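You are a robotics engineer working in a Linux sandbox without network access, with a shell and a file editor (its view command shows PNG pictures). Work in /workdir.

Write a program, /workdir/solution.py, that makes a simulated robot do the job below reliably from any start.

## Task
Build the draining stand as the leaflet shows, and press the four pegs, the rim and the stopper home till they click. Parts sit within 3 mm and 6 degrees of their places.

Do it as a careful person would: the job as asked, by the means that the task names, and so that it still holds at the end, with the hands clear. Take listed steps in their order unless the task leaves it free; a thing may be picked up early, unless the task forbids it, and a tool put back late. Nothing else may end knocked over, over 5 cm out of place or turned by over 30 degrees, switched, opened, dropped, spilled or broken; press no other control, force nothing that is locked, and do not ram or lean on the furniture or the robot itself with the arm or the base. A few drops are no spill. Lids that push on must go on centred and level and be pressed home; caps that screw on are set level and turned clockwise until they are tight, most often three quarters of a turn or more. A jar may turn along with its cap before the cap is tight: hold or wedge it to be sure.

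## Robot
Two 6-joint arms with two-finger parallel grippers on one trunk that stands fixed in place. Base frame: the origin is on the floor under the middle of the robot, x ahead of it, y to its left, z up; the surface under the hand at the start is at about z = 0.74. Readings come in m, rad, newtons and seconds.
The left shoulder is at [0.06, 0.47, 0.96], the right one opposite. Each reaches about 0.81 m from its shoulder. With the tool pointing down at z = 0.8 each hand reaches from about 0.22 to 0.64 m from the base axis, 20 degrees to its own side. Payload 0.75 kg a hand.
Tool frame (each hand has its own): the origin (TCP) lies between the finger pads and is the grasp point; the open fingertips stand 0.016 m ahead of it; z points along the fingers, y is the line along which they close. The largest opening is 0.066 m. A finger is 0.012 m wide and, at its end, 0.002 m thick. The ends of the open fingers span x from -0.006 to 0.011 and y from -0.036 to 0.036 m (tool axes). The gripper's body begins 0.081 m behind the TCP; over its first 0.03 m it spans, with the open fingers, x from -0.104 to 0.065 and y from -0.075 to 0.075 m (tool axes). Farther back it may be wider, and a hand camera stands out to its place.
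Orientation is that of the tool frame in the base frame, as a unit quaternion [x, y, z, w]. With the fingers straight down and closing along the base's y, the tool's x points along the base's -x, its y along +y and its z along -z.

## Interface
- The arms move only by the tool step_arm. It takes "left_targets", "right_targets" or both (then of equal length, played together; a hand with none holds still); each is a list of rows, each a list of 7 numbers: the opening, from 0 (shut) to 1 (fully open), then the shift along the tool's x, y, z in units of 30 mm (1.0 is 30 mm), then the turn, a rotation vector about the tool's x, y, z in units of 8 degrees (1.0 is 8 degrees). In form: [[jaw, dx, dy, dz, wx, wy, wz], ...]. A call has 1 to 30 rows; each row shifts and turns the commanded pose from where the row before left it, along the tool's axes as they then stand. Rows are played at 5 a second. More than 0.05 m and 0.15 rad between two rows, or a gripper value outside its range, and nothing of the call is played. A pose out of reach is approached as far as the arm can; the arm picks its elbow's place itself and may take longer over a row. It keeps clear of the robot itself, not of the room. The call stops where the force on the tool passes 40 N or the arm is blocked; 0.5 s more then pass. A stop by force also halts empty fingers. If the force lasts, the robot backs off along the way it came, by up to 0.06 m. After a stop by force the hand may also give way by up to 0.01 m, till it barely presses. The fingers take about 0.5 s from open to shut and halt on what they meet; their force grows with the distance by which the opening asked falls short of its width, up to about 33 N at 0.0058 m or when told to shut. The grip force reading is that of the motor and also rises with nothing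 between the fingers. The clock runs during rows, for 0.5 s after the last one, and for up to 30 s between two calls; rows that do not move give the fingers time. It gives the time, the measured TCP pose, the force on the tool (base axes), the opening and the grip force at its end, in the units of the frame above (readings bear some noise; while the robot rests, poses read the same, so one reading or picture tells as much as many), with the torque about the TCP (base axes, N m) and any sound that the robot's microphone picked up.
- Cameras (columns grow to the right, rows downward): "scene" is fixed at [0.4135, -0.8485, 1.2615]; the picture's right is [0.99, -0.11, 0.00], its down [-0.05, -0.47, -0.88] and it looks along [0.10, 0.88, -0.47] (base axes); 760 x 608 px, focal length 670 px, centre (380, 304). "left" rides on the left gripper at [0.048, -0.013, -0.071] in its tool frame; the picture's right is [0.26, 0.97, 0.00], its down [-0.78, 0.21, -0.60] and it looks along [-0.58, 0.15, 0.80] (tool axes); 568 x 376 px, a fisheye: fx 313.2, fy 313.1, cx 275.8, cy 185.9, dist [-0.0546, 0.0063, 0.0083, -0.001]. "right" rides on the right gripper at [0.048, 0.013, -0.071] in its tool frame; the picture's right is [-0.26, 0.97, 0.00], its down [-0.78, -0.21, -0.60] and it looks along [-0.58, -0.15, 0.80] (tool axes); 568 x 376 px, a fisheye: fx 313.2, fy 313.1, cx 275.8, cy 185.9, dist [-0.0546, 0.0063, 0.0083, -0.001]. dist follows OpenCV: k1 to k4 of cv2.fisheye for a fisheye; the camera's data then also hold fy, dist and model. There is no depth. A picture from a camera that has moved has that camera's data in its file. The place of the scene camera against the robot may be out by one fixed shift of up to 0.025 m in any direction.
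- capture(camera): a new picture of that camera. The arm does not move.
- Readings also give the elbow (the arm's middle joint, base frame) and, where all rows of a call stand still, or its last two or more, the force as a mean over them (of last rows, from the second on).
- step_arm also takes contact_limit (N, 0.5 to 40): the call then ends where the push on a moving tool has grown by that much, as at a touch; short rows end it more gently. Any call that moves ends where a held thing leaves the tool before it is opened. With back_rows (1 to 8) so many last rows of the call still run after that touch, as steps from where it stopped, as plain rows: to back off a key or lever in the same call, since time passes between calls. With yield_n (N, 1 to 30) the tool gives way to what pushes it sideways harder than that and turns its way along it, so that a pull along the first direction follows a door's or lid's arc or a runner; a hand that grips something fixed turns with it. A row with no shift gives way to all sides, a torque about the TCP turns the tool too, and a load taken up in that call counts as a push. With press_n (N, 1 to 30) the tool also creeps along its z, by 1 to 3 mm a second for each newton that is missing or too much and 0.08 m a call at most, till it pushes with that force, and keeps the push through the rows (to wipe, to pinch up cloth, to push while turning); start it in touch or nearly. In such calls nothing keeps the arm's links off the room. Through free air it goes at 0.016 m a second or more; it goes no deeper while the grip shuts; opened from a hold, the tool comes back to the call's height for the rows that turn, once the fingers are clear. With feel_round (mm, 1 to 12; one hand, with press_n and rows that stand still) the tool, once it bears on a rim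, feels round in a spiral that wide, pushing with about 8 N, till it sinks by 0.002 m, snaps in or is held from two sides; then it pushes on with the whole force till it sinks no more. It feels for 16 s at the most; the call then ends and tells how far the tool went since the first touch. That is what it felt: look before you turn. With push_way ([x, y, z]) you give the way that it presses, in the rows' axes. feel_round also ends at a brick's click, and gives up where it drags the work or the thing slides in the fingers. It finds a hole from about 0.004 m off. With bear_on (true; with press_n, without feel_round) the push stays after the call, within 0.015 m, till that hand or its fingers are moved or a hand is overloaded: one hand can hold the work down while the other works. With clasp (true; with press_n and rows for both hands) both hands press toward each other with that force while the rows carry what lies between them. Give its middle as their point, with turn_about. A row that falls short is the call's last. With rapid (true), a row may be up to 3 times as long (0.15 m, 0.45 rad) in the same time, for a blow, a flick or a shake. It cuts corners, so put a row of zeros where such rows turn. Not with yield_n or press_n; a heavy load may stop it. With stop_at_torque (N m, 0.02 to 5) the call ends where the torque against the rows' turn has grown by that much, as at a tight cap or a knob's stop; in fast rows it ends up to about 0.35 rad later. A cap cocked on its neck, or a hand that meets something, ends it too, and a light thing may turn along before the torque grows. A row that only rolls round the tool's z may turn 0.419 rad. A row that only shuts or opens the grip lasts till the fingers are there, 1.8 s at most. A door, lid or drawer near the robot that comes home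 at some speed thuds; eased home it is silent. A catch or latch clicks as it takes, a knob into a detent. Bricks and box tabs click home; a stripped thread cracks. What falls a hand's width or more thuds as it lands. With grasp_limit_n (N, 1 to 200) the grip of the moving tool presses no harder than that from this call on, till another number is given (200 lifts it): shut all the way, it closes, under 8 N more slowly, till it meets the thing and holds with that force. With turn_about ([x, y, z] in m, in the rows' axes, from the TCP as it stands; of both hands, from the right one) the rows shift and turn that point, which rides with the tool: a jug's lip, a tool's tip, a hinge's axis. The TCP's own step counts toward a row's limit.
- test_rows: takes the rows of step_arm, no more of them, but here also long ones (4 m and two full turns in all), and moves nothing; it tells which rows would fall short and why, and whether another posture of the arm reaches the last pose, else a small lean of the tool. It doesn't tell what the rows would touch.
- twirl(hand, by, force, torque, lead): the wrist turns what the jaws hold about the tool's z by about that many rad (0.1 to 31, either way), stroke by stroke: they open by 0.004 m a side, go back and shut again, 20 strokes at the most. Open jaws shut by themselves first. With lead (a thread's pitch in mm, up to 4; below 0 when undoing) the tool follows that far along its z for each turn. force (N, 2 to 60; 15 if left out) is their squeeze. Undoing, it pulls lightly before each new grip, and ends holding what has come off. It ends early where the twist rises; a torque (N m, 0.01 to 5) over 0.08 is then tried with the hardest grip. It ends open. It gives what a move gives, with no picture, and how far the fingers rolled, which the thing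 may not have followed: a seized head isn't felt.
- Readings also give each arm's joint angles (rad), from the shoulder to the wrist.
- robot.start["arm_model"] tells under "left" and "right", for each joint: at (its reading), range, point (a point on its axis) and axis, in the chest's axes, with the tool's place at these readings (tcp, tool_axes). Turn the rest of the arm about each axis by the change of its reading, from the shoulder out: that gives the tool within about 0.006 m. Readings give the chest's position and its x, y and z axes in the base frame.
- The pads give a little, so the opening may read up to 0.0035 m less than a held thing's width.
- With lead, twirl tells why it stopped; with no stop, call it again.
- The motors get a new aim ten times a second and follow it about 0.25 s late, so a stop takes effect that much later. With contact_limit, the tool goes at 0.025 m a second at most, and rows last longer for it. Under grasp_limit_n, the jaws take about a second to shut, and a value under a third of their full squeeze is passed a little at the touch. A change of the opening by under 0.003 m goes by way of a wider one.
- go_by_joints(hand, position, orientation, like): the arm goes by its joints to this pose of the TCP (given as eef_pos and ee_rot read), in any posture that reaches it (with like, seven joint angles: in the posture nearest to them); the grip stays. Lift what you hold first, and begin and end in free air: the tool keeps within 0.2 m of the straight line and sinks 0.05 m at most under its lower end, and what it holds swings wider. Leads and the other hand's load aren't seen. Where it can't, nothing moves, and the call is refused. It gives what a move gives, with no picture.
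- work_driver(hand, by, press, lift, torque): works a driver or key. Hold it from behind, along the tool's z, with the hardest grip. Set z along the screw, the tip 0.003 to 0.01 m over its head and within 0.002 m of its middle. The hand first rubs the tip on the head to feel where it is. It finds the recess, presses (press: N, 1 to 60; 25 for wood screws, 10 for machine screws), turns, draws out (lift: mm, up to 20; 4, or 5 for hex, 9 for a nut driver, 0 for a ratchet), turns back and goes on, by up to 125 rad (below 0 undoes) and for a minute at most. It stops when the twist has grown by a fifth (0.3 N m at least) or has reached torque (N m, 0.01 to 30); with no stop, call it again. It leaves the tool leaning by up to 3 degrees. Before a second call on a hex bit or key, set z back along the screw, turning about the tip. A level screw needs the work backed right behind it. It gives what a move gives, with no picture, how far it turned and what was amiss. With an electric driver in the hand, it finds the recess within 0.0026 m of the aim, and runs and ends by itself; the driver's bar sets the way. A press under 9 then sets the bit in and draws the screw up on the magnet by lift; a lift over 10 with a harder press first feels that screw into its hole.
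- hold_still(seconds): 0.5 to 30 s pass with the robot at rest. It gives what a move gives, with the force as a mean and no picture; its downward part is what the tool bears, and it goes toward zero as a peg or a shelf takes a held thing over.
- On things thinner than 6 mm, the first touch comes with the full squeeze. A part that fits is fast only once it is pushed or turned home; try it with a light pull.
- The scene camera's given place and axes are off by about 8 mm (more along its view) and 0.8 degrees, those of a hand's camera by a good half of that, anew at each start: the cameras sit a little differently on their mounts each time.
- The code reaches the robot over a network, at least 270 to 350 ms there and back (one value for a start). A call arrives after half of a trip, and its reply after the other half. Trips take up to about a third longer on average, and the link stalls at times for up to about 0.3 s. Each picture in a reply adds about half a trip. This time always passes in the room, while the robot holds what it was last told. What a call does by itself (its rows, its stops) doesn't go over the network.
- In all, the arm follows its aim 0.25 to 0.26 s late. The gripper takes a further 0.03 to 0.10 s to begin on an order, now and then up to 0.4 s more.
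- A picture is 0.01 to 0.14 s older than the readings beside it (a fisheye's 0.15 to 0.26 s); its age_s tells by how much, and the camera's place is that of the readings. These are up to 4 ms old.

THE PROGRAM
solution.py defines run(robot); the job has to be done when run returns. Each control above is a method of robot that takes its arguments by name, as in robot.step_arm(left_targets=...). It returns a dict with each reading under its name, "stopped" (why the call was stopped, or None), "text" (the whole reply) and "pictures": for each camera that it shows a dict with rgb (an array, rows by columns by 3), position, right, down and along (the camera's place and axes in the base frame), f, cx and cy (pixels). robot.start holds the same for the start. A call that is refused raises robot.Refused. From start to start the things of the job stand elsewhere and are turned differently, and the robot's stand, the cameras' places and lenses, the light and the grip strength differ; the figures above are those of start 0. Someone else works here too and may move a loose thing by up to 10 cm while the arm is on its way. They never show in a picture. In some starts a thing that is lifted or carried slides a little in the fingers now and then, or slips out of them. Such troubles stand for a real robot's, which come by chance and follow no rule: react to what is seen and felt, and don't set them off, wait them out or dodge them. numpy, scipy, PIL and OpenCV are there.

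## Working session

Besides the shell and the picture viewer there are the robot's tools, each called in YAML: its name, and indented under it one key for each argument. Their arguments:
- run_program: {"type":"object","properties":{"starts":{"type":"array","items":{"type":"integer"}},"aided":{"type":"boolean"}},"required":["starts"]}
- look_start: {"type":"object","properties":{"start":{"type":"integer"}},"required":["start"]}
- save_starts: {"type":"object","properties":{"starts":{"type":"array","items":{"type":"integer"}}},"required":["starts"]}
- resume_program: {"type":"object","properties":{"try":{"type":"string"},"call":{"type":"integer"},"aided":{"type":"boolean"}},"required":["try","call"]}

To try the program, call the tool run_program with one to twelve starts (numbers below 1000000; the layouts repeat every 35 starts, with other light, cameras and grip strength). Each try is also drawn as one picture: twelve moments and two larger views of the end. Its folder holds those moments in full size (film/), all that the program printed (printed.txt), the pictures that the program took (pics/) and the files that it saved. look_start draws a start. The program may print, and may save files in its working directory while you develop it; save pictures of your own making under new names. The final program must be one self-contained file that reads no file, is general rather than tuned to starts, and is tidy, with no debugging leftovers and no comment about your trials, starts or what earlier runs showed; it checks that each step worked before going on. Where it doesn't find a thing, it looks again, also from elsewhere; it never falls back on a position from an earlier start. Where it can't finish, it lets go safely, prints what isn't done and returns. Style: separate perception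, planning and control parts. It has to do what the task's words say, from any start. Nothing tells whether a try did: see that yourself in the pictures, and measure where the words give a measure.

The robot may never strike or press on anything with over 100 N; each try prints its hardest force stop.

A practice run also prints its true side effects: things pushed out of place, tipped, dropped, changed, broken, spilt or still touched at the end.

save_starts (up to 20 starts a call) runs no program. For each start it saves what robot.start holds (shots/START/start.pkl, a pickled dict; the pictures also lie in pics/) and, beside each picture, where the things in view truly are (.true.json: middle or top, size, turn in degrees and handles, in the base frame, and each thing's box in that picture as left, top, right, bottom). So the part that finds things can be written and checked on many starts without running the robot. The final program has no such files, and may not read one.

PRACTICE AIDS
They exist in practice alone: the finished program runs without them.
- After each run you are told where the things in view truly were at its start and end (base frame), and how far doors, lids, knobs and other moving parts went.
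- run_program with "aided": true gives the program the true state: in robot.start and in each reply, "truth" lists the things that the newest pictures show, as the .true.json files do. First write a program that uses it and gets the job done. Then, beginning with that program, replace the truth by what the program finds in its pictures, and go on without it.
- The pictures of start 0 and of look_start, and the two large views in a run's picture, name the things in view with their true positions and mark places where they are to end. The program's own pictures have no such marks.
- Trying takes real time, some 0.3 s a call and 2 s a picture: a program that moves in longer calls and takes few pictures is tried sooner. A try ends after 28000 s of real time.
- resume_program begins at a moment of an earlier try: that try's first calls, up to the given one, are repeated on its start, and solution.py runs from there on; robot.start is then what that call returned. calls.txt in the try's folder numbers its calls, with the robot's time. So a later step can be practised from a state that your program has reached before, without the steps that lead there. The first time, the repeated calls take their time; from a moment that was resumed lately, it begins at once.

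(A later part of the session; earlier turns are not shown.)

```bash
cd /workdir; cat src/l_job.py
```

```text
from k_control import *  # DEV
# ======================================================================================
# Control, part 2: both hands and their cameras together.
# ======================================================================================

# Where the camera looks from and to in the survey, for the left hand; the right one mirrors it.
SURVEY = [((0.36, 0.17, 1.10), (0.54, 0.04)), ((0.43, 0.25, 1.05), (0.53, 0.06)), ((0.26, 0.13, 1.06), (0.40, 0.03)),
          ((0.27, 0.31, 1.06), (0.42, 0.28)), ((0.46, 0.34, 1.07), (0.66, 0.30)), ((0.47, 0.49, 1.05), (0.60, 0.44)),
          ((0.26, 0.47, 1.06), (0.42, 0.49)), ((0.37, 0.52, 1.05), (0.38, 0.41))]
AROUND = np.array([(0, 0, 0), (1, 0, 0), (-1, 0, 0), (0, 1, 0), (0, -1, 0)])


class Crew:
    """Both hands: keeps them out of each other's way and looks through their cameras."""

    def __init__(self, robot):
        self.scene, self.ear = Scene(robot.start), Ear()
        self.hands = {arm: Hand(robot, self.scene, arm, self.ear) for arm in self.scene.arms}
        self.random = np.random.default_rng(0)

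    def park(self, arm):
        self.hands[arm].travel(arm.solve(pose((0.27, 0.46 * arm.side, 1.02), DOWNWARD)))

    def go(self, arm, goal, gap=None, then=()):
        """Takes an arm to a posture; the other one makes way if it is near that or the postures to come."""
        scene, other, postures = self.scene, self.scene.other(arm), np.array([goal, *then])
        if np.isnan(postures).any():
            raise Setback(f"the {arm.name} arm cannot reach")
        near = Room(scene, arm, OPENING)
        near.obstacles, near.floor = arm_body(other), 0
        if near.clearance(postures).min() < 18 * MM or route(Room(scene, arm), goal) is None:
            self.park(other)
        self.hands[arm].travel(goal, gap)

    def look(self, arms, *suspects):
        """Takes a picture with each of some arms and learns from them; tells which of the suspects were seen."""
        views = [self.hands[arm].snap() for arm in arms]
        self.scene.observe(views, *suspects)
        return [thing for thing in suspects if self.scene.shows(views, thing)]

    def watch(self, arm, points, own=(), then=(), afresh=False):
        """Brings an idle arm's camera to where it sees some points, clear of the other arm's postures to come."""
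        scene, worker = self.scene, self.scene.other(arm)
        beside = [worker.camera()[:3, 3]] + [arm.camera()[:3, 3]] * afresh
        keep_off = [body for joints in then for body in arm_body(worker, joints)]
        now = 0 if afresh else view_worth(scene, arm, arm.joints, points, own, beside)
        for _ in range(3 if now < 0.6 else 0):
            goal, worth = vantage(scene, arm, points, own, beside, keep_off, self.random)
            hook('say', f'   watch {now:.2f} -> {worth:.2f}')  # DEV
            if worth < 1.35 * now + 0.02:
                return
            if route(Room(scene, arm), goal) is not None:
                return self.hands[arm].travel(goal, OPENING)

    def confirm(self, arms, thing, *others):
        """Looks at a thing that may have moved, if need be from elsewhere too; tells whether it was seen."""
        if thing in self.look(arms, *others, thing):
            return True
        for arm in sorted(self.scene.free_arms(), key=lambda each: each is arms[0]):
            self.watch(arm, carry(thing.pose, thing.shape.skin[::len(thing.shape.skin) // 20]), [thing], afresh=True)
            if thing in self.look([arm], *others, thing):
                return True
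        return False

    def survey(self, wander=0.0):
        """Views of the whole table, from points that stray from the usual ones by up to some distance."""
        scene, views = self.scene, []
        for arm in scene.free_arms():
            self.park(scene.other(arm))
            for eye, target in SURVEY:
                mirror, stray = np.array([1, arm.side, 1]), self.random.uniform(-wander, wander, 3) * (1, 1, 0)
                stray[1] = -abs(stray[1]) if eye[1] > 0.4 else stray[1]
                goal = looking(arm, (eye + stray) * mirror, np.r_[target, MAT_TOP] * mirror)
                if within_limits(arm, goal):
                    self.hands[arm].travel(goal, OPENING)
                    views.append(self.hands[arm].snap())
        return views

    def scan(self, middle, earlier):
        """Views of the table round a point, from other sides than some earlier views."""
        scene, views = self.scene, []
        points = np.r_[middle[:2], MAT_TOP + 25 * MM] + np.vstack([AROUND * 0.04, AROUND[1:] * 0.1])
        for arm in sorted(scene.free_arms(), key=lambda each: norm(each.chain.shoulder - middle)):
            for _ in range(3):
                beside = [view.picture.pose[:3, 3] for view in earlier + views]
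                goal, worth = vantage(scene, arm, points, (), beside, (), self.random, 0.2)
                if worth > 0 and route(Room(scene, arm), goal) is not None:
                    self.hands[arm].travel(goal, OPENING)
                    views.append(self.hands[arm].snap())
                    scene.enter(views[-1])
        return views

    def seek(self, thing, hints=()):
        """Finds a thing again: near where it last was, or else anywhere on the table. What lies near that place may have been knocked."""
        scene, views, middle = self.scene, [], thing.middle
        near = [other for other in scene.known(thing, scene.mat) if not (other.rests_on or other.holder)
                and other.shape.distance(carry(inverse(other.pose), middle[None]))[0] < 0.13]
        with scene.search():
            for wander, least in ((None, 0.6), (None, 0.55), (0.0, 0.5), (0.04, 0.42)):
                for view in self.scan(middle, views) if wander is None else self.survey(wander):
                    scene.observe([view], *near * (not views))
                    views.append(view)
                if views and (find_carrier(scene, thing, views) if thing.kind in CARRIERS
                              else find_fallen(scene, thing, views, least, [thing.pose, thing.taken_from, *hints])):
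                    for view in views:
                        scene.observe([view])
                    return
        raise DeadEnd(f"the {thing.kind.name} cannot be found")

    def miss(self, thing):
        """Follows up a thing that is not seen at its place: what carries it has moved, or else it is lost."""
        carrier, before = thing if thing.kind in CARRIERS else thing.rests_on, thing.middle
        if carrier:
            self.seek(carrier)
        if thing is not carrier and norm(thing.middle - before) < 5 * MM:
            thing.lose()


# ======================================================================================
# Control, part 3: handling the parts.
# ======================================================================================

PUSHES = (3, 7, 11, 15)     # N, one after the other until a part clicks


class Handler:
    """Picks things up, puts them down or into their seats, and slides the base."""

    def __init__(self, crew):
        self.crew, self.scene, self.hands, self.ear = crew, crew.scene, crew.hands, crew.ear

    def grip(self, thing, grasp):
        """Closes a hand on a thing, after a look at whether it is still there."""
        arm, hand, name = grasp.arm, self.hands[grasp.arm], thing.kind.name
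        hook('say', f' grip {name} {arm.name} cost {grasp.cost:.1f} {grasp.hold.point} lean {angle_between((thing.pose @ grasp.tool)[:3, 2], -EZ) / DEG:.0f} gap {grasp.gap * 1e3:.0f}')  # DEV
        planned = thing.pose @ grasp.tool
        over = arm.solve(shifted(planned, HOVER * EZ))
        self.crew.go(arm, over, None if np.isnan(over).any() else hand.widest(over, grasp.gap), [arm.solve(planned)])
        if not self.crew.confirm([arm], thing, *filter(None, [thing.rests_on])):
            self.crew.miss(thing)
            raise Setback(f"the {name} is not where it was")
        tool = thing.pose @ grasp.tool
        if norm(difference(tool, planned) * np.repeat([1, 0.05], 3)) > 8 * MM or norm(arm.joints - over) > 0.1:
            if not (thing.rests_on or thing.kind in CARRIERS) and norm(tool[:3, 3] - planned[:3, 3]) > 8 * MM:
                thing.lose()
            raise Setback(f"the {name} lies otherwise than it seemed")
        hand.glide(shifted(tool, 11 * MM * EZ), 10 * MM, gap=grasp.gap)
        if hand.settle(tool, 1.4 * MM, PINCH)[2] > (max(grasp.hold.depth, 2) + 2) * MM:
            raise Setback(f"the fingers do not get down beside the {name}")
        if grasp.hold.shallow:
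            hand.glide(shifted(tool, -3 * MM * EZ), 2 * MM, push=0)
        hand.shut()
        self.ear.clicked = False
        hook('say', f'   gripped {arm.gap * 1e3:.1f} of {grasp.hold.width}')  # DEV
        if not max(grasp.width - 3.7 * MM, 1.5 * MM) < arm.gap < grasp.width + 2.5 * MM:
            raise Setback(f"the grip on the {name} is {arm.gap / MM:.0f} mm wide")

    def take(self, thing, grasp):
        self.grip(thing, grasp)
        thing.attach(grasp.arm)
        thing.unknown.value = thing.unknown.value @ grasp.hold.yielding()
        pinch = carry(thing.unknown.value, np.array(grasp.hold.point) * MM)
        if abs(pinch[1]) < 5 * MM:
            thing.unknown.value = shifted(thing.unknown.value, -pinch[1] * EY)
        self.scene.shake([thing], thing.play(scatter(0.8 * MM, 1.5 * DEG), carry(grasp.arm.tool(), PINCH)))

    def lift(self, thing):
        self.hands[thing.holder].rise(35 * MM)
        seen = self.crew.look([thing.holder], thing)
        hook('held', self, thing, seen)  # DEV

    def let_go(self, arm, gap=None):
        thing, hand = self.scene.held(arm), self.hands[arm]
        if thing:
            thing.detach()
        hand.open(gap or release_gap(arm.gap + 1 * MM))

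    def set_down(self, thing, places):
        """Puts a held thing on the table, at the first of some places that will do; if it cannot rest so, it topples."""
        scene, arm, hand = self.scene, thing.holder, self.hands[thing.holder]
        place, drop = choose_landing(scene, thing, places)
        if place is None:
            raise Setback(f"the {thing.kind.name} cannot be put down as it is held")
        hook('say', f'   set down at {carry(place, thing.shape.middle) * 1e3} drop {drop * 1e3:.0f} unrest {unrest(thing.kind, place) / DEG:.0f}')  # DEV

        def tool(height):
            return shifted(place, (height * MM + drop) * EZ) @ inverse(thing.unknown.value)

        self.crew.go(arm, arm.solve(tool(35)), then=[arm.solve(tool(0))])
        scene.shake([thing], thing.sliding(1 * MM, 2 * DEG))
        self.crew.look([arm], thing)
        hand.glide(tool(7))
        hand.glide(tool(0), 4 * MM, push=1)
        self.let_go(arm)
        if unrest(thing.kind, place) > 10 * DEG:
            thing.lose()
            hand.glide(arm.tool() @ pose(-30 * MM * EZ), 6 * MM)
            return hand.rise(HOVER)
        landed = shifted(place, (thing.middle - carry(place, thing.shape.middle)) * (1, 1, 0))
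        thing.expect(landed, thing.play(lying_flat(2 * MM, 3 * DEG, 0.3 * MM, 0.3 * DEG), place=landed) + thing.spin(landed, 3 * DEG), scene.mat)
        hand.rise(HOVER)
        if not self.crew.confirm([arm], thing):
            thing.lose()

    def discard(self, thing, keep_out=()):
        """Puts a held thing on some free spot: in a pose in which it rests, or failing that as it hangs."""
        yaws = about_z(np.arange(0, 360, 45) * DEG)
        spots = [itertools.islice(free_spots(self.scene, thing, yaws @ way, keep_out, [thing.holder]), 0, 600, 3)
                 for way in (*thing.kind.rests, thing.pose[:3, :3])]
        self.set_down(thing, itertools.chain(*spots))

    def put_aside(self, thing, grasp, place):
        hook('say', f' aside {thing.kind.name} to {place[:3, 3] * 1e3} yaw {yaw_of(place) / DEG:.0f}')  # DEV
        self.take(thing, grasp)
        self.lift(thing)
        self.set_down(thing, [place])

    def haul(self, shift):
        """Slides the base by one of its walls."""
        scene, base = self.scene, self.scene.base
        grasp = haul_grasp(scene, shift)
        if grasp is None:
            raise Setback("no hand can slide the base")
        arm, hand = grasp.arm, self.hands[grasp.arm]
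        self.grip(base, grasp)
        start = arm.tool()
        try:
            hand.glide(shifted(start, 0.1 * shift + 2.5 * MM * EZ), 5 * MM)
            hand.glide(shifted(start, shift + 1.5 * MM * EZ), 8 * MM)
        finally:
            scene.shake(scene.stand(), lying_flat(4 * MM, 3 * DEG, 0, 0), pose((arm.tool()[:3, 3] - start[:3, 3]) * (1, 1, 0)))
        self.let_go(arm)
        hand.rise(2 * HOVER)
        if not self.crew.confirm([arm], base):
            self.crew.seek(base)
        hook('say', f'   hauled {base.pose[:3, 3] * 1e3} {yaw_of(base.pose) / DEG:.1f}')  # DEV

    def bring_over(self, step, afresh):
        """Holds a part over its seat and measures both with both cameras."""
        scene, part, kind, arm = self.scene, step.part, step.part.kind, step.part.holder
        idle = scene.other(arm)
        for _ in range(2):
            place = choose_placing(scene, part, step.release_place)
            if place is None:
                raise Setback(f"the {kind.name} cannot be put in as it is held")
            over, *then = [arm.solve(step.tool(place, height)) for height in (kind.entry + 15, kind.drop, 55)]
            self.crew.go(arm, over, then=then)
            mouths = feet_of(kind, step.place) + (kind.entry + 3) * MM * EZ
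            ring = np.vstack([AROUND * 9 * MM + np.abs(AROUND).sum(axis=1, keepdims=True) * 6 * MM * EZ, AROUND[1:] * 6 * MM + 25 * MM * EZ])
            self.crew.watch(idle, (mouths[:, None] + ring).reshape(-1, 3), [part], then, afresh)
            scene.shake([part], part.sliding(1 * MM, 2 * DEG))
            seen = self.crew.look([arm, idle], scene.base, part)
            hook('report', self, step, f'over {[t.kind.name for t in seen]}')  # DEV
            if scene.base not in seen and not self.crew.confirm([idle], scene.base):
                self.crew.seek(scene.base)
            elif part not in seen and not self.crew.confirm([arm], part):
                raise Setback(f"the {kind.name} is not seen in the hand")
            beside, _, lean = step.errors()
            if beside < 9 * MM and lean < 5 * DEG:
                return
        raise Setback(f"the {kind.name} does not come to hang over its seat")

    def enter(self, step, spread):
        """Lowers a part lightly until it passes the mouth of its seat; it goes up again where it meets the rim."""
        part, kind, hand = step.part, step.part.kind, self.hands[step.part.holder]
        place, feet = step.nearest_place(), carry(part.unknown.value, carry(inverse(part.pose), feet_of(kind, part.pose)))
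        aside = spread * turn(EZ * self.crew.random.uniform(0, np.pi))[0]
        for offset in (0 * aside, aside, -aside):
            hand.settle(shifted(step.tool(place, kind.entry + 3), offset), 0.8 * MM, feet)
            hook('report', self, step, 'aligned')  # DEV
            hand.glide(shifted(step.tool(place, kind.entry - 7), offset), 3 * MM)
            hook('report', self, step, 'pecked')  # DEV
            if step.engaged:
                return
            hand.glide(shifted(hand.arm.tool(), 9 * MM * EZ), 5 * MM)
        raise Setback(f"the {kind.name} does not enter its seat")

    def press(self, step):
        """Pushes a part home: harder and harder until it clicks, if it is one that does."""
        kind, hand, place = step.part.kind, self.hands[step.part.holder], step.nearest_place()
        for push in PUSHES if kind.clicks else PUSHES[:1]:
            hand.glide(step.tool(place, 0), 4 * MM, push=push)
            hook('report', self, step, f'press {push}')  # DEV
            if self.ear.clicked or step.height < (-4 if step.presses else 1.5) * MM:
                break
        step.presses += 1

    def is_in(self, step):
        """Whether a part that was pushed into its seat can be let go; if in doubt, it is looked at."""
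        part, arm = step.part, step.part.holder
        if self.ear.clicked or (not part.kind.clicks and step.engaged and step.height < (3.5 + part.kind.drop) * MM):
            return True
        self.hands[arm].relax()
        self.scene.shake([part], part.sliding(2 * MM, 3 * DEG))
        self.crew.look([arm, self.scene.other(arm)], self.scene.base, part)
        hook('report', self, step, 'doubted')  # DEV
        return self.ear.clicked or step.engaged

    def withdraw(self, step):
        """Draws a held part out of its seat, unless it clicks as the load comes off."""
        hand = self.hands[step.part.holder]
        hand.glide(shifted(hand.arm.tool(), 2.5 * MM * EZ))
        if not self.ear.clicked:
            self.lift(step.part)

    def leave(self, step):
        """Lets go of a part in its seat, and sees whether it is home."""
        scene, part, kind, arm = self.scene, step.part, step.part.kind, step.part.holder
        place = step.nearest_place()
        self.let_go(arm, arm.gap + 5 * MM if kind.drop else None)
        part.expect(place, part.play(lying_flat(1 * MM, 1 * DEG, 3 * MM, 1.5 * DEG), place=place) + part.spin(place, 3 * DEG), scene.base)
        step.clicked |= self.ear.clicked
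        self.hands[arm].rise(HOVER)
        step.clicked |= self.ear.clicked
        seen = self.crew.confirm([arm, scene.other(arm)], part, scene.base)
        hook('report', self, step, f'left {seen} {step.clicked} rel {(inverse(scene.base.pose) @ part.pose)[:3, 3] * 1e3}')  # DEV
        if not (step.clicked or seen and step.engaged):
            part.lose()
            raise Setback(f"the {kind.name} is not seen in its seat")
        if not (step.clicked or step.home and step.fast):
            raise Setback(f"the {kind.name} is not home")
        part.rests_on = scene.base

    def recover(self):
        """Opens fingers that hold nothing, and takes the hands up from whatever they are near."""
        for arm, hand in self.hands.items():
            if not self.scene.held(arm) and hand.jaw == 0:
                self.let_go(arm, hand.width + 8 * MM)
                hand.rise(HOVER)
            if Room(self.scene, arm).clearance(arm.joints[None])[0] < 8 * MM:
                hand.rise(30 * MM)


# ======================================================================================
# The job.
# ======================================================================================


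class Builder:
    """Works through the leaflet, and tries a step again when it does not work."""

    def __init__(self, robot):
        self.crew = Crew(robot)
        self.scene, self.handler, self.stretches = self.crew.scene, Handler(self.crew), []
        self.base_suits = ([], np.zeros(3))     # the stretch for which the base's place was last looked into, and that place

    def steps(self):
        return [step for stretch in self.stretches for step in stretch]

    def take_stock(self, attempt):
        scene = self.scene
        views = self.crew.survey(0.02 * attempt)
        agreement = calibrate(scene, views)
        hook('say', f'stock {agreement:.2f} cast {scene.left.cast} {scene.right.cast}')  # DEV
        if agreement < (0.62 if attempt < 2 else 0.5):
            raise Setback("the mat and the base are not made out")
        for thing in scene.loose_parts:
            find_loose(scene, thing, views, 0.4)
        for view in views:
            scene.observe([view])
        scene.searching, self.stretches = False, leaflet(scene)

    def seat_of(self, part):
        return next(step.place for step in self.steps() if step.part is part)

    def find_all(self):
        for thing in self.scene.things:
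            if not thing.found:
                self.crew.seek(thing, [self.seat_of(thing)])

    def remove(self, thing, keep_out=()):
        """Puts a thing on a free spot outside some obstacles, by whatever grasp there is."""
        _, grasp, place = plan_staging(self.scene, thing, self.seat_of(thing), keep_out)
        if grasp:
            self.handler.put_aside(thing, grasp, place)
        elif grasp := any_grasp(self.scene, thing):
            self.handler.take(thing, grasp)
            self.handler.lift(thing)
            self.handler.discard(thing, keep_out)
        else:
            raise DeadEnd(f"no hand can get at the {thing.kind.name}")
        self.find_all()

    def make_room(self, thing, keep_out=()):
        """Removes the neighbours that keep the hands from a thing; tells whether there were any."""
        neighbours = crowding(self.scene, thing)
        for other in neighbours:
            self.remove(other, [(ELBOW_ROOM, pose(thing.middle)), *keep_out])
        return bool(neighbours)

    def bring_base(self, stretch, attempt):
        """Slides the base to where the hands can best do the rest of a stretch, after clearing its way."""
        scene, handler = self.scene, self.handler
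        for thing in filter(None, map(scene.held, scene.arms)) if attempt else ():
            handler.discard(thing)
        self.find_all()
        shift = choose_shift(scene, [step for step in stretch if not step.done])
        hook('say', f'base shift {shift * 1e3}')  # DEV
        if norm(shift) == 0:
            return
        for arm in filter(scene.held, scene.arms):
            self.crew.park(arm)
        for thing in in_the_way(scene, shift):
            self.make_room(thing, lanes(scene, shift))
            self.remove(thing, lanes(scene, shift))
        for leg in legs_of(shift):
            handler.haul(leg)

    def prepare(self, stretch):
        """Looks into the base's place at the start of a stretch, and whenever the base has moved."""
        if self.base_suits[0] is not stretch or norm(self.scene.base.middle - self.base_suits[1]) > 12 * MM:
            self.persist(self.bring_base, stretch, attempts=5)
            self.base_suits = (stretch, self.scene.base.middle)

    def choose_part(self, step):
        """Gives a step the one of the like parts that is best to take; returns that grasp, or None."""
        best, chosen = None, step
        rivals = [other for other in self.steps() if other is not step and other.part.kind is step.part.kind and other.part.found and not other.done]
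        for other in [step] + rivals * (not step.engaged and not entangled(self.scene, step.part)):
            if best is None or best.cost > 1.2:
                grasp = best_grasp(self.scene, other.part, step.release_place[None], beat=best.cost - 0.4 if best else np.inf)
                best, chosen = (grasp, other) if grasp else (best, chosen)
        step.part, chosen.part = chosen.part, step.part
        return best

    def fetch(self, step):
        """Takes a step's part with a grip that suits its seat, by way of a better spot if need be."""
        grasp = self.choose_part(step)
        if grasp is None and not step.engaged and self.make_room(step.part):
            grasp = self.choose_part(step)
        scene, part, place = self.scene, step.part, step.release_place
        if not step.engaged and (grasp is None or grasp.cost > 2.5):
            cost, first, spot = plan_staging(scene, part, place, straight_on=True)
            hook('say', f' direct {grasp and grasp.cost} staged {cost}')  # DEV
            if first and (grasp is None or cost < grasp.cost):
                self.handler.put_aside(part, first, spot)
                self.find_all()
                grasp = best_grasp(scene, part, place[None])
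            elif grasp is None:
                self.remove(part)
                grasp = best_grasp(scene, part, place[None])
        if grasp is None:
            raise Setback(f"no hand can take the {part.kind.name} to its seat")
        self.handler.take(part, grasp)

    def insert(self, step, attempt):
        """Takes a held part over its seat, into it and home."""
        scene, handler = self.scene, self.handler
        try:
            if not step.engaged:
                handler.bring_over(step, afresh=attempt % 3 == 2)
                handler.enter(step, spread=min(attempt, 3) * 0.6 * MM)
            if not step.part.kind.drop:
                handler.press(step)
        except Setback:
            if not (step.part.holder and (self.crew.ear.clicked or step.engaged)):
                raise
        finally:
            scene.shake(scene.stand(), lying_flat(0.7 * MM, 0.3 * DEG, 0, 0))
            for carrier in step.carriers:
                scene.shake([carrier.part], lying_flat(0.25 * MM, 0.1 * DEG, 0, 0))
        if not handler.is_in(step):
            raise Setback(f"the {step.part.kind.name} has not gone into its seat")

    def turn_sleeve(self, rim_step):
        """The sleeve's ends look alike, but the rim clicks into one alone: takes the rim off and opens the sleeve's step again."""
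        if rim_step.engaged and not rim_step.part.holder:
            self.remove(rim_step.part)
        self.scene.sleeve.turn_over()
        self.scene.sleeve.rests_on, rim_step.presses = None, 0
        hook('say', 'TURN SLEEVE')  # DEV

    def mount(self, step, attempt):
        """Does a step, or goes on with it from wherever its part is."""
        scene, handler = self.scene, self.handler
        for other in filter(None, map(scene.held, scene.arms)):
            if other is not step.part:
                handler.discard(other)
        self.find_all()
        if step.part is scene.rim and scene.sleeve.toppled and step.presses >= 2 and not step.clicked:
            return self.turn_sleeve(step)
        if step.home and step.fast and not step.part.holder:
            step.part.rests_on = scene.base
            return
        if not step.engaged:
            self.prepare(next(stretch for stretch in self.stretches if step in stretch))
            if step.part.holder and choose_placing(scene, step.part, step.release_place) is None:
                handler.discard(step.part)
        if not step.part.holder:
            self.fetch(step)
            if not step.engaged:
                handler.lift(step.part)
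            elif step.presses % 2 == 0 and step.presses and not step.home:
                handler.withdraw(step)
        if not self.crew.ear.clicked:
            self.insert(step, attempt)
        handler.leave(step)

    def inspect(self, attempt):
        """Looks over the stand from both sides; a part that is not seen at home is no longer done."""
        scene, steps = self.scene, [step for step in self.steps() if step.done and not step.clicked]
        for arm in scene.arms:
            self.crew.watch(arm, np.array([step.part.middle for step in steps]), scene.stand(), afresh=True)
        views = [self.crew.hands[arm].snap() for arm in scene.arms]
        scene.observe(views, scene.base, *(step.part for step in steps))
        for step in steps:
            found, agreement = tally([view.fits[step.part] for view in views])
            hook('say', f'   inspect {step.part.kind.name} {found:.0f} {agreement:.2f} {np.array(step.errors()) * (1e3, 1e3, 1 / DEG)}')  # DEV
            if not step.home:
                step.part.rests_on = None
            elif agreement < 0.25 and sum(fit.shown for view in views if (fit := view.fits[step.part])) > 60:
                step.part.lose()

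    def persist(self, action, *arguments, attempts):
        """Tries an action until it works or runs into a second dead end; tells whether it worked."""
        dead_ends = 0
        for attempt in range(attempts):
            try:
                if attempt:
                    self.handler.recover()
                action(*arguments, attempt)
                return True
            except (Setback, np.linalg.LinAlgError) as setback:
                print(f"Setback: {setback}.")
                hook('say', f'SETBACK {setback}')  # DEV
                dead_ends += isinstance(setback, DeadEnd)
                if dead_ends == 2:
                    break
        return False

    def build(self):
        """Does the first open step until there is none; tells whether that worked."""
        for _ in range(len(self.steps()) + 8):
            step = next((step for step in self.steps() if not step.done), None)
            if step: hook('checkpoint', self, step.part)  # DEV
            if step is None or not self.persist(self.mount, step, attempts=12):
                return step is None
        return False

    def finish(self, attempt):
        """Puts down whatever is still held and takes both hands clear."""
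        self.handler.recover()
        for thing in filter(None, map(self.scene.held, self.scene.arms)):
            self.handler.discard(thing)
        for arm in self.scene.arms:
            self.crew.park(arm)

    def work(self):
        try:
            if self.stretches or self.persist(self.take_stock, attempts=3):
                if self.build() and self.persist(self.inspect, attempts=2):
                    self.build()
        finally:
            self.persist(self.finish, attempts=3)
        self.report()

    def report(self):
        left = [step.part.kind.name for step in self.steps() if not step.done]
        silent = [step.part.kind.name for step in self.steps() if step.done and step.part.kind.clicks and not step.clicked]
        if silent:
            print("Pressed home, but not heard to click:", ", ".join(silent))
        if left or not self.stretches:
            print("Not done:", ", ".join(left) or "the whole stand")
        elif not silent:
            print("The stand is built.")


def run(robot):
    Builder(robot).work()
```

resume_program:
  try: "015_start51"
  call: 138
  aided: true

```text
start 51: the program ran to its end; ended at 756 s after 181 calls; force stops 0; side effects: none; picture: runs/017_start51/film.png
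truly, at the start (base frame, m): draining base middle [0.525, 0.015, 0.763], turned -90.0 degrees; plate rail middle [0.351, 0.301, 0.761], turned -110.0 degrees; plate rail middle [0.445, 0.437, 0.759], turned -103.0 degrees; peg bar middle [0.334, -0.019, 0.762], turned -100.0 degrees; plate hoop middle [0.55, 0.385, 0.802], turned -90.0 degrees; plate hoop middle [0.55, 0.349, 0.802], turned -90.0 degrees; plate hoop middle [0.55, 0.313, 0.802], turned -90.0 degrees; plate hoop middle [0.55, 0.277, 0.802], turned -90.0 degrees; plate hoop middle [0.55, 0.241, 0.802], turned -90.0 degrees; plate hoop middle [0.55, 0.205, 0.802], turned -90.0 degrees; drain grid middle [0.494, -0.348, 0.756], turned 109.0 degrees; cutlery sleeve middle [0.59, -0.429, 0.782], turned -91.0 degrees; glass peg middle [0.585, -0.197, 0.806], turned -90.0 degrees; glass peg middle [0.585, -0.242, 0.806], turned -90.0 degrees; glass peg middle [0.585, -0.287, 0.806], turned -90.0 degrees; glass peg middle [0.585, -0.332, 0.806], turned -90.0 degrees
truly, at the end (base frame, m): draining base middle [0.526, 0.016, 0.763], turned -89.0 degrees; plate rail middle [0.351, 0.301, 0.761], turned -110.0 degrees; plate rail middle [0.445, 0.437, 0.759], turned -103.0 degrees; peg bar middle [0.334, -0.019, 0.762], turned -100.0 degrees; plate hoop middle [0.55, 0.385, 0.802], turned -90.0 degrees; plate hoop middle [0.55, 0.349, 0.802], turned -90.0 degrees; plate hoop middle [0.55, 0.313, 0.802], turned -90.0 degrees; plate hoop middle [0.55, 0.277, 0.802], turned -90.0 degrees; plate hoop middle [0.55, 0.241, 0.802], turned -90.0 degrees; plate hoop middle [0.55, 0.205, 0.802], turned -90.0 degrees; cutlery sleeve middle [0.572, -0.087, 0.802], turned -48.0 degrees; glass peg middle [0.585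, -0.197, 0.806], turned -90.0 degrees; glass peg middle [0.585, -0.242, 0.806], turned -90.0 degrees; glass peg middle [0.585, -0.287, 0.806], turned -90.0 degrees; glass peg middle [0.585, -0.332, 0.806], turned -90.0 degrees; sleeve rim middle [0.572, -0.087, 0.846], turned 18.0 degrees
{'name': 'cutlery sleeve', 'centre': [0.569, -0.089, 0.802], 'size': [0.057, 0.057, 0.085], 'yaw': 119.0, 'tilt': 180, 'foot_top_z': [0.76, 0.845]}
Setback: the rim is not home.
Setback: the rim slipped out of the fingers.
Setback: the rim is not home.
Setback: the sleeve does not enter its seat.
Setback: the sleeve is not home.
{'name': 'cutlery sleeve', 'centre': [0.572, -0.087, 0.802], 'size': [0.057, 0.057, 0.085], 'yaw': -48.0, 'tilt': 0, 'foot_top_z': [0.76, 0.845]}
{'name': 'sleeve rim', 'centre': [0.572, -0.087, 0.846], 'size': [0.058, 0.058, 0.016], 'yaw': 18.0, 'tilt': 0, 'foot_top_z': [0.838, 0.854]}
```

```bash
cd /workdir; cat src/i_planning.py src/f_kinematics.py
```

```text
from h_finding import *  # DEV
# ======================================================================================
# Planning, part 1: room to move, and ways through it.
# ======================================================================================

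FAR = 40 * MM               # clearances are not told beyond this
TRAVEL_ROOM = 22 * MM       # kept on the way, save near its ends
MAX_SPAN = 0.598            # from the shoulder to the wrist

FINGER_POINTS = np.vstack([Hull(hull).surface(spacing * MM) for hull, spacing in zip(finger_hulls(0)[::2], (7, 13, 14))])
BODY_POINTS = {side: np.vstack([Hull(hull).surface(17 * MM) for hull in body_hulls(side)]) for side in (1, -1)}


# The forearm is flat near the wrist: balls at shares of the way to the elbow, and so far to the side along the wrist's axis.
FOREARM = np.array([(share, side * MM) for share in np.arange(0, 0.95, 0.075) for side in ((-28, 0, 28) if share < 0.4 else (0,))])
FOREARM_RADIUS = 27 * MM


def gripper_points(arm, gap):
    """Points on the gripper in the tool's frame, and the room that each needs: none at the fingertips."""
    finger = FINGER_POINTS + (0, gap / 2, 0)
    points = np.vstack([finger, finger * (1, -1, 1), BODY_POINTS[arm.side]])
    return points, 7 * MM * ramp(-points[:, 2], 0, 80 * MM)


def arm_body(arm, joints=None):
    """An arm as an obstacle: shapes with their poses."""
    elbow, wrist, tool = arm.links(arm.joints if joints is None else joints)
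    line = np.vstack([np.linspace(wrist, elbow, 10), np.linspace(elbow, arm.chain.shoulder, 10)])
    return [(gripper_shape(arm.side, round(arm.gap, 2)), tool), (Shape([], [Beads(line / MM, 48)]), np.eye(4))]


@lru_cache(maxsize=None)
def gripper_shape(side, gap):
    return Shape([], [Hull(hull) for hull in finger_hulls(gap) + body_hulls(side)])


def within_limits(arm, joints):
    """Which postures lie inside the joints' ranges, with the elbow and the wrist still bent."""
    low, high = arm.chain.limits.T + [[0.04], [-0.04]]
    span = np.linalg.norm(arm.chain.links(np.nan_to_num(joints))[1] - arm.chain.shoulder, axis=-1)
    return np.all((joints > low) & (joints < high), axis=-1) & (joints[..., 4] > 0.2) & (span < MAX_SPAN)


def strain(arm, joints):
    """How awkward postures are: 0 in the middle of the reach, about 1 at its ends."""
    span = np.linalg.norm(arm.chain.links(joints)[1] - arm.chain.shoulder, axis=-1)
    return ramp(span, 0.55, MAX_SPAN) ** 2 + ramp(-joints[..., 4], -0.6, -0.2) ** 2 \
        + ramp(np.abs(joints[..., 5]), 2.4, 3.0) ** 2 + ramp(np.abs(joints[..., 3]), 1.2, 2.4) ** 2 + ramp(joints[..., 4], 1.9, 2.2)


class Room:
    """How far an arm stays from everything else. With load, what it holds counts as part of it."""

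    def __init__(self, scene, arm, gap=None, ignore=(), load=True, alone=False):
        self.scene, self.arm, held = scene, arm, scene.held(arm)
        self.points, self.radii = gripper_points(arm, arm.gap if gap is None else gap)
        if held and load:
            skin = carry(held.unknown.value, held.shape.skin)
            self.points, self.radii = np.vstack([self.points, skin]), np.r_[self.radii, np.zeros(len(skin))]
        self.obstacles = scene.bodies(held, *ignore) + ([] if alone else arm_body(scene.other(arm)))
        self.obstacles += scene.surroundings()
        self.floor = TABLE_TOP + 0.125 * scene.searching

    def clearance(self, joints):
        """The clearance at each of many postures."""
        elbow, wrist, tools = self.arm.links(joints)
        return self.around(tools, wrist[:, None] + FOREARM @ np.stack([elbow - wrist, unit(np.cross(elbow - wrist, tools[:, :3, 2]))], axis=1))

    def around(self, tools, forearms=None):
        """The clearance of the gripper at each of many poses, and of the forearm if its balls are given."""
        points, radii = self.points @ np.swapaxes(tools[:, :3, :3], 1, 2) + tools[:, None, :3, 3], self.radii
        if forearms is not None:
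            points, radii = np.concatenate([points, forearms], axis=1), np.r_[radii, np.full(len(FOREARM), FOREARM_RADIUS)]
        radii = np.tile(radii, len(tools))
        flat = points.reshape(-1, 3)
        gaps = np.minimum(flat[:, 2] - self.floor, np.maximum(flat[:, 0] - 0.2, flat[:, 2] - 0.88)) - radii
        for shape, place in self.obstacles:
            middle, half = carry(place, shape.middle), np.abs(place[:3, :3]) @ (shape.high - shape.middle) + FAR + 10 * MM
            near = np.flatnonzero(np.abs(flat[:, 2] - middle[2]) < half[2])
            near = near[(np.abs(flat[near, 1] - middle[1]) < half[1]) & (np.abs(flat[near, 0] - middle[0]) < half[0])]
            if len(near):
                gaps[near] = np.minimum(gaps[near], shape.distance(carry(inverse(place), flat[near])) - radii[near])
        return np.minimum(gaps.reshape(len(tools), -1).min(axis=1), FAR)


def sweep_length(arm, a, b):
    """About how far the fastest point of the gripper travels between postures."""
    first, second = arm.chain.forward(a), arm.chain.forward(b)
    twist = np.linalg.norm(first[..., :3, :3] - second[..., :3, :3], axis=(-2, -1)) / np.sqrt(2)
    return np.linalg.norm(first[..., :3, 3] - second[..., :3, 3], axis=-1) + 0.11 * twist


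def joint_line(arm, a, b, spacing):
    rough = np.linspace(a, b, 9)
    return np.linspace(a, b, int(sweep_length(arm, rough[:-1], rough[1:]).sum() / spacing) + 2)


def straight_line(arm, start, goal, spacing):
    """The postures along a straight way between two poses of the tool."""
    step = difference(goal, start)
    count = int((norm(step[:3]) + 0.11 * norm(step[3:])) / spacing) + 1
    return arm.solve(np.array([nudged(start, step * t) for t in np.arange(1, count + 1) / count]))


def raised(arm, joints, height, way=EZ):
    """A posture with the tool farther along some way, drawn toward the shoulder if need be; None if there is none."""
    wrist, tool = arm.links(joints)[1:]
    inward = unit((arm.chain.shoulder - wrist) * (1, 1, 0))
    options = arm.solve(shifted(tool, height * way + np.outer(np.arange(0, 0.5, 0.05) * height, inward)))
    fine = within_limits(arm, options) & (np.abs(options - joints).max(axis=1) < 1.2)
    return options[np.argmax(fine)] if fine.any() else None


def hazards(scene, thing, postures):
    """How much harm the fall of a held thing would do at each of some postures: from high up, onto other things or off the table."""
    places = thing.holder.tool(postures) @ thing.unknown.value
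    middles = places[:, :3, :3] @ thing.shape.middle + places[:, :3, 3]
    fall = np.maximum((places[:, 2, :3] @ thing.shape.skin[::4].T).min(axis=1) + places[:, 2, 3] - MAT_TOP, 0)
    below = middles * (1, 1, 0) + (MAT_TOP + 10 * MM) * EZ
    nearest = np.min([shape.bounds.distance(carry(inverse(place), below)) for shape, place in scene.bodies(thing, scene.mat)], axis=0)
    inland = carry(inverse(scene.mat.pose), middles)[:, 0] - TABLE_FRONT
    return 1 + fall / 0.02 + 3 * ramp(-nearest, -0.05, 0) + 20 * ramp(-inland, -0.07 - fall, 0)


def risks(scene, thing, ways):
    """The hazards of a held thing, summed along each of some ways."""
    lines = np.linspace(ways[:, :-1], ways[:, 1:], 7, axis=2)
    lengths = sweep_length(thing.holder, lines[:, :, :-1], lines[:, :, 1:])
    halfway = (lines[:, :, :-1] + lines[:, :, 1:]) / 2
    return np.sum(lengths * hazards(scene, thing, halfway.reshape(-1, 6)).reshape(lengths.shape), axis=(1, 2)) \
        + 0.05 * np.count_nonzero(lengths[:, :, 0], axis=1)


def low_points(room, thing, goal, random, count=150):
    """Free postures beside the straight way of a held thing, in which it is turned as at the start, as at the goal or in between."""
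    arm, middle = room.arm, carry(thing.unknown.value, thing.shape.middle)
    shares = random.uniform(0.1, 0.9, (count, 1))
    turned = arm.tool(arm.joints + np.clip(shares + random.integers(-1, 2, (count, 1)), 0, 1) * (goal - arm.joints))[:, :3, :3]
    points = thing.middle + shares * (carry(arm.tool(goal), middle) - thing.middle) + random.normal((0, 0, 0.015), (0.06, 0.05, 0.02), (count, 3))
    postures = arm.solve(pose(points - turned @ middle, turned))
    postures = postures[within_limits(arm, postures)]
    return postures[room.clearance(postures) > TRAVEL_ROOM] if len(postures) else postures


def ways_to(room, goal):
    """Ways to a posture, each by five postures: the simple ones first or, with a load, those on which its fall would do least harm."""
    arm, start, held, random = room.arm, room.arm.joints, room.scene.held(room.arm), np.random.default_rng(0)
    ups, downs = ([end] + [q for q in (raised(arm, end, h) for h in (0.025, 0.05, 0.1, 0.16)) if q is not None] for end in (start, goal))
    pairs = sorted(itertools.product(range(len(ups)), range(len(downs))), key=sum)
    ways = [(start, ups[i], ups[i], downs[k], goal) for i, k in pairs]
    for attempt in range(60):
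        up, down = ups[random.integers(len(ups))], downs[random.integers(len(downs))]
        via = up + random.uniform(0, 1, 6) * (down - up) + random.normal(0, 0.1 + attempt / 150, 6) - (0, 0.35, -0.25, 0, 0, 0)
        ways += [(start, up, via, down, goal)] * bool(within_limits(arm, via))
    if not held:
        return np.array(ways)
    ways = np.array(ways + [(start, ups[i], via, downs[k], goal) for via in low_points(room, held, goal, random) for i, k in pairs[:6]])
    return ways[np.argsort(risks(room.scene, held, ways))]


def route(room, goal):
    """Legs through free air from the arm's posture to another, each as postures and clearances; None if there is no way."""
    arm, ends, legs = room.arm, np.array([room.arm.joints, goal]), {}
    at_ends = np.minimum(room.clearance(ends), TRAVEL_ROOM)

    def leg(a, b):
        key = (a.tobytes(), b.tobytes())
        if key not in legs:
            line = joint_line(arm, a, b, 14 * MM)
            need = np.min([at_end + 0.25 * np.maximum(sweep_length(arm, line, end) - 20 * MM, 0) for end, at_end in zip(ends, at_ends)], axis=0)
            room_left = room.clearance(line)
            legs[key] = (line, room_left) if np.all(room_left > np.minimum(need, TRAVEL_ROOM) - 2.5 * MM) else None
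        return legs[key]

    for way in ways_to(room, goal):
        stretches = [(a, b) for a, b in zip(way, way[1:]) if norm(a - b) > 1e-6]
        if all(leg(a, b) for a, b in stretches):
            return [leg(a, b) for a, b in stretches]
    return None


# ======================================================================================
# Planning, part 2: where to look from.
# ======================================================================================


def looking(arm, eye, target):
    """The posture that puts the hand's camera at one point with another in the clear upper part of its picture."""
    along = unit(np.subtract(target, eye))
    right = unit(np.cross(EZ, along))
    camera = pose(eye, np.c_[right, np.cross(along, right), along] @ turn(-EX * 8 * DEG))
    return arm.solve(camera @ inverse(arm.mount.value))


def seen_from(scene, arm, joints, points, own=()):
    """Which of some points the hand's camera would see at a posture; own are the things that they lie on."""
    camera = arm.tool(joints) @ arm.mount.value
    eye = camera[:3, 3]
    shown = arm.lens.open_at(arm.lens.pixels(carry(inverse(camera), points)), 20)
    bodies = scene.bodies(scene.mat, *own) + arm_body(scene.other(arm))
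    shown[shown] = ~hidden(bodies, eye, points[shown] + 3 * MM * unit(eye - points[shown]), 0)
    return shown


def view_worth(scene, arm, joints, points, own, beside):
    """How much a posture's view tells about some points; best from near by, and across the line of sight from beside."""
    way = points.mean(axis=0) - (arm.tool(joints) @ arm.mount.value)[:3, 3]
    worth = seen_from(scene, arm, joints, points, own).mean() ** 1.5 * min(0.15 / norm(way), 1)
    worth *= 1 - 0.5 * ramp(-unit(way)[2], 0.7, 1.0) - 0.5 * ramp(unit(way)[2], -0.3, -0.1)
    for eye in beside:
        worth *= 0.35 + 0.65 * ramp(angle_between(way, points.mean(axis=0) - eye), 0.1, 0.9)
    return worth


def vantage(scene, arm, points, own, beside, keep_off, random, nearest=0.13):
    """A free posture from which the hand's camera sees some points well, with its worth; keep_off are further obstacles."""
    count = 4000
    lean = np.c_[random.normal(0, 0.55, (count, 2)), np.zeros(count)]
    axes = Rotation.from_rotvec(lean).as_matrix() @ about_z(random.uniform(-np.pi, np.pi, count)) @ UPTURNED @ arm.mount.value[:3, :3]
    ways = unit(np.c_[random.uniform(-0.35, 0.35, count), random.uniform(-0.4, 0.05, count), np.ones(count)])
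    distances = random.uniform(nearest, 0.34, count)
    sights = np.einsum("nij,nj->ni", axes, ways)
    joints = arm.solve(pose(points.mean(axis=0) - distances[:, None] * sights, axes) @ inverse(arm.mount.value))
    fine = within_limits(arm, joints) & (sights[:, 2] < -0.2)
    joints, distances = joints[fine], distances[fine]
    effort = 1 + 0.08 * np.abs(joints - arm.joints).max(axis=1) + 0.1 * strain(arm, joints)
    room = Room(scene, arm, OPENING)
    room.obstacles += list(keep_off)
    best, order, tried = (None, 0.0, 0.0), np.argsort(distances * effort), 0
    for batch in np.array_split(order, len(order) // 40 + 1):
        if tried > 45 or not len(batch):
            break
        for k in batch[room.clearance(joints[batch]) > 25 * MM]:
            worth = view_worth(scene, arm, joints[k], points, own, beside)
            tried += 1
            if worth / effort[k] > best[2]:
                best = (joints[k], worth, worth / effort[k])
    return best[:2]
from e_fitting import *  # DEV
# ======================================================================================
# The kinematics of an arm.
# ======================================================================================

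MOVING_JOINTS = [0, 1, 3, 4, 5, 6]


class Chain:
    """A waist, a shoulder, an elbow and a spherical wrist, measured from the robot's arm model."""

    def __init__(self, model, chest):
        angles, points, axes = (np.array(model[key], float)[MOVING_JOINTS] for key in ("at", "point", "axis"))
        self.limits = np.array(model["range"], float)[MOVING_JOINTS]
        self.sense = np.sign(axes[0, 2])
        self.shoulder = points[1] + chest
        upper = points[2] - points[1]
        self.upper, self.fore, self.hand = norm(upper), norm(points[4] - points[2]), norm(model["tcp"] - points[4])
        self.crook = np.arctan2(upper @ about_z(self.sense * angles[0])[:, 0], upper[2]) - angles[1]

    def links(self, joints):
        """The elbow, the wrist and the tool's pose, for one posture or many."""
        joints = np.moveaxis(joints, -1, 0)
        waist = about_z(self.sense * joints[0])
        forearm = waist @ about_y(joints[1] + joints[2])
        elbow = self.shoulder + self.upper * (waist @ about_y(joints[1] + self.crook))[..., 2]
        wrist = elbow + self.fore * forearm[..., 2]
        tool = forearm @ about_z(self.sense * joints[3]) @ about_y(joints[4]) @ about_z(self.sense * joints[5])
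        return elbow, wrist, pose(wrist + self.hand * tool[..., 2], tool)

    def forward(self, joints):
        return self.links(joints)[2]

    def backward(self, tools):
        """The joints for one pose or many (elbow up, wrist bent down); NaN where they are out of reach."""
        way = tools[..., :3, 3] - self.hand * tools[..., :3, 2] - self.shoulder
        span = np.linalg.norm(way, axis=-1)
        cosine = (span ** 2 - self.upper ** 2 - self.fore ** 2) / (2 * self.upper * self.fore)
        bend = np.arccos(np.where(np.abs(cosine) <= 1, cosine, np.nan))
        waist = np.arctan2(way[..., 1], way[..., 0])
        lift = np.arctan2(np.hypot(way[..., 0], way[..., 1]), way[..., 2]) \
            - np.arctan2(self.fore * np.sin(bend), self.upper + self.fore * np.cos(bend))
        rest = np.swapaxes(about_z(waist) @ about_y(lift + bend), -1, -2) @ tools[..., :3, :3]
        roll = np.arctan2(rest[..., 1, 2], rest[..., 0, 2])
        pitch = np.arccos(np.clip(rest[..., 2, 2], -1, 1))
        spin = np.arctan2(rest[..., 2, 1], -rest[..., 2, 0])
        return np.stack([self.sense * waist, lift - self.crook, bend + self.crook,
                         self.sense * roll, pitch, self.sense * spin], axis=-1)

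    def jacobian(self, joints):
        """The step of the tool for each joint's turn."""
        elbow, wrist, tool = self.links(joints)
        waist = about_z(self.sense * joints[0])
        forearm = waist @ about_y(joints[1] + joints[2])
        axes = np.array([self.sense * EZ, waist[:, 1], waist[:, 1], self.sense * forearm[:, 2],
                         (forearm @ about_z(self.sense * joints[3]))[:, 1], self.sense * tool[:3, 2]])
        points = np.array([self.shoulder, self.shoulder, elbow, wrist, wrist, wrist])
        return np.c_[np.cross(axes, tool[:3, 3] - points), axes].T
```

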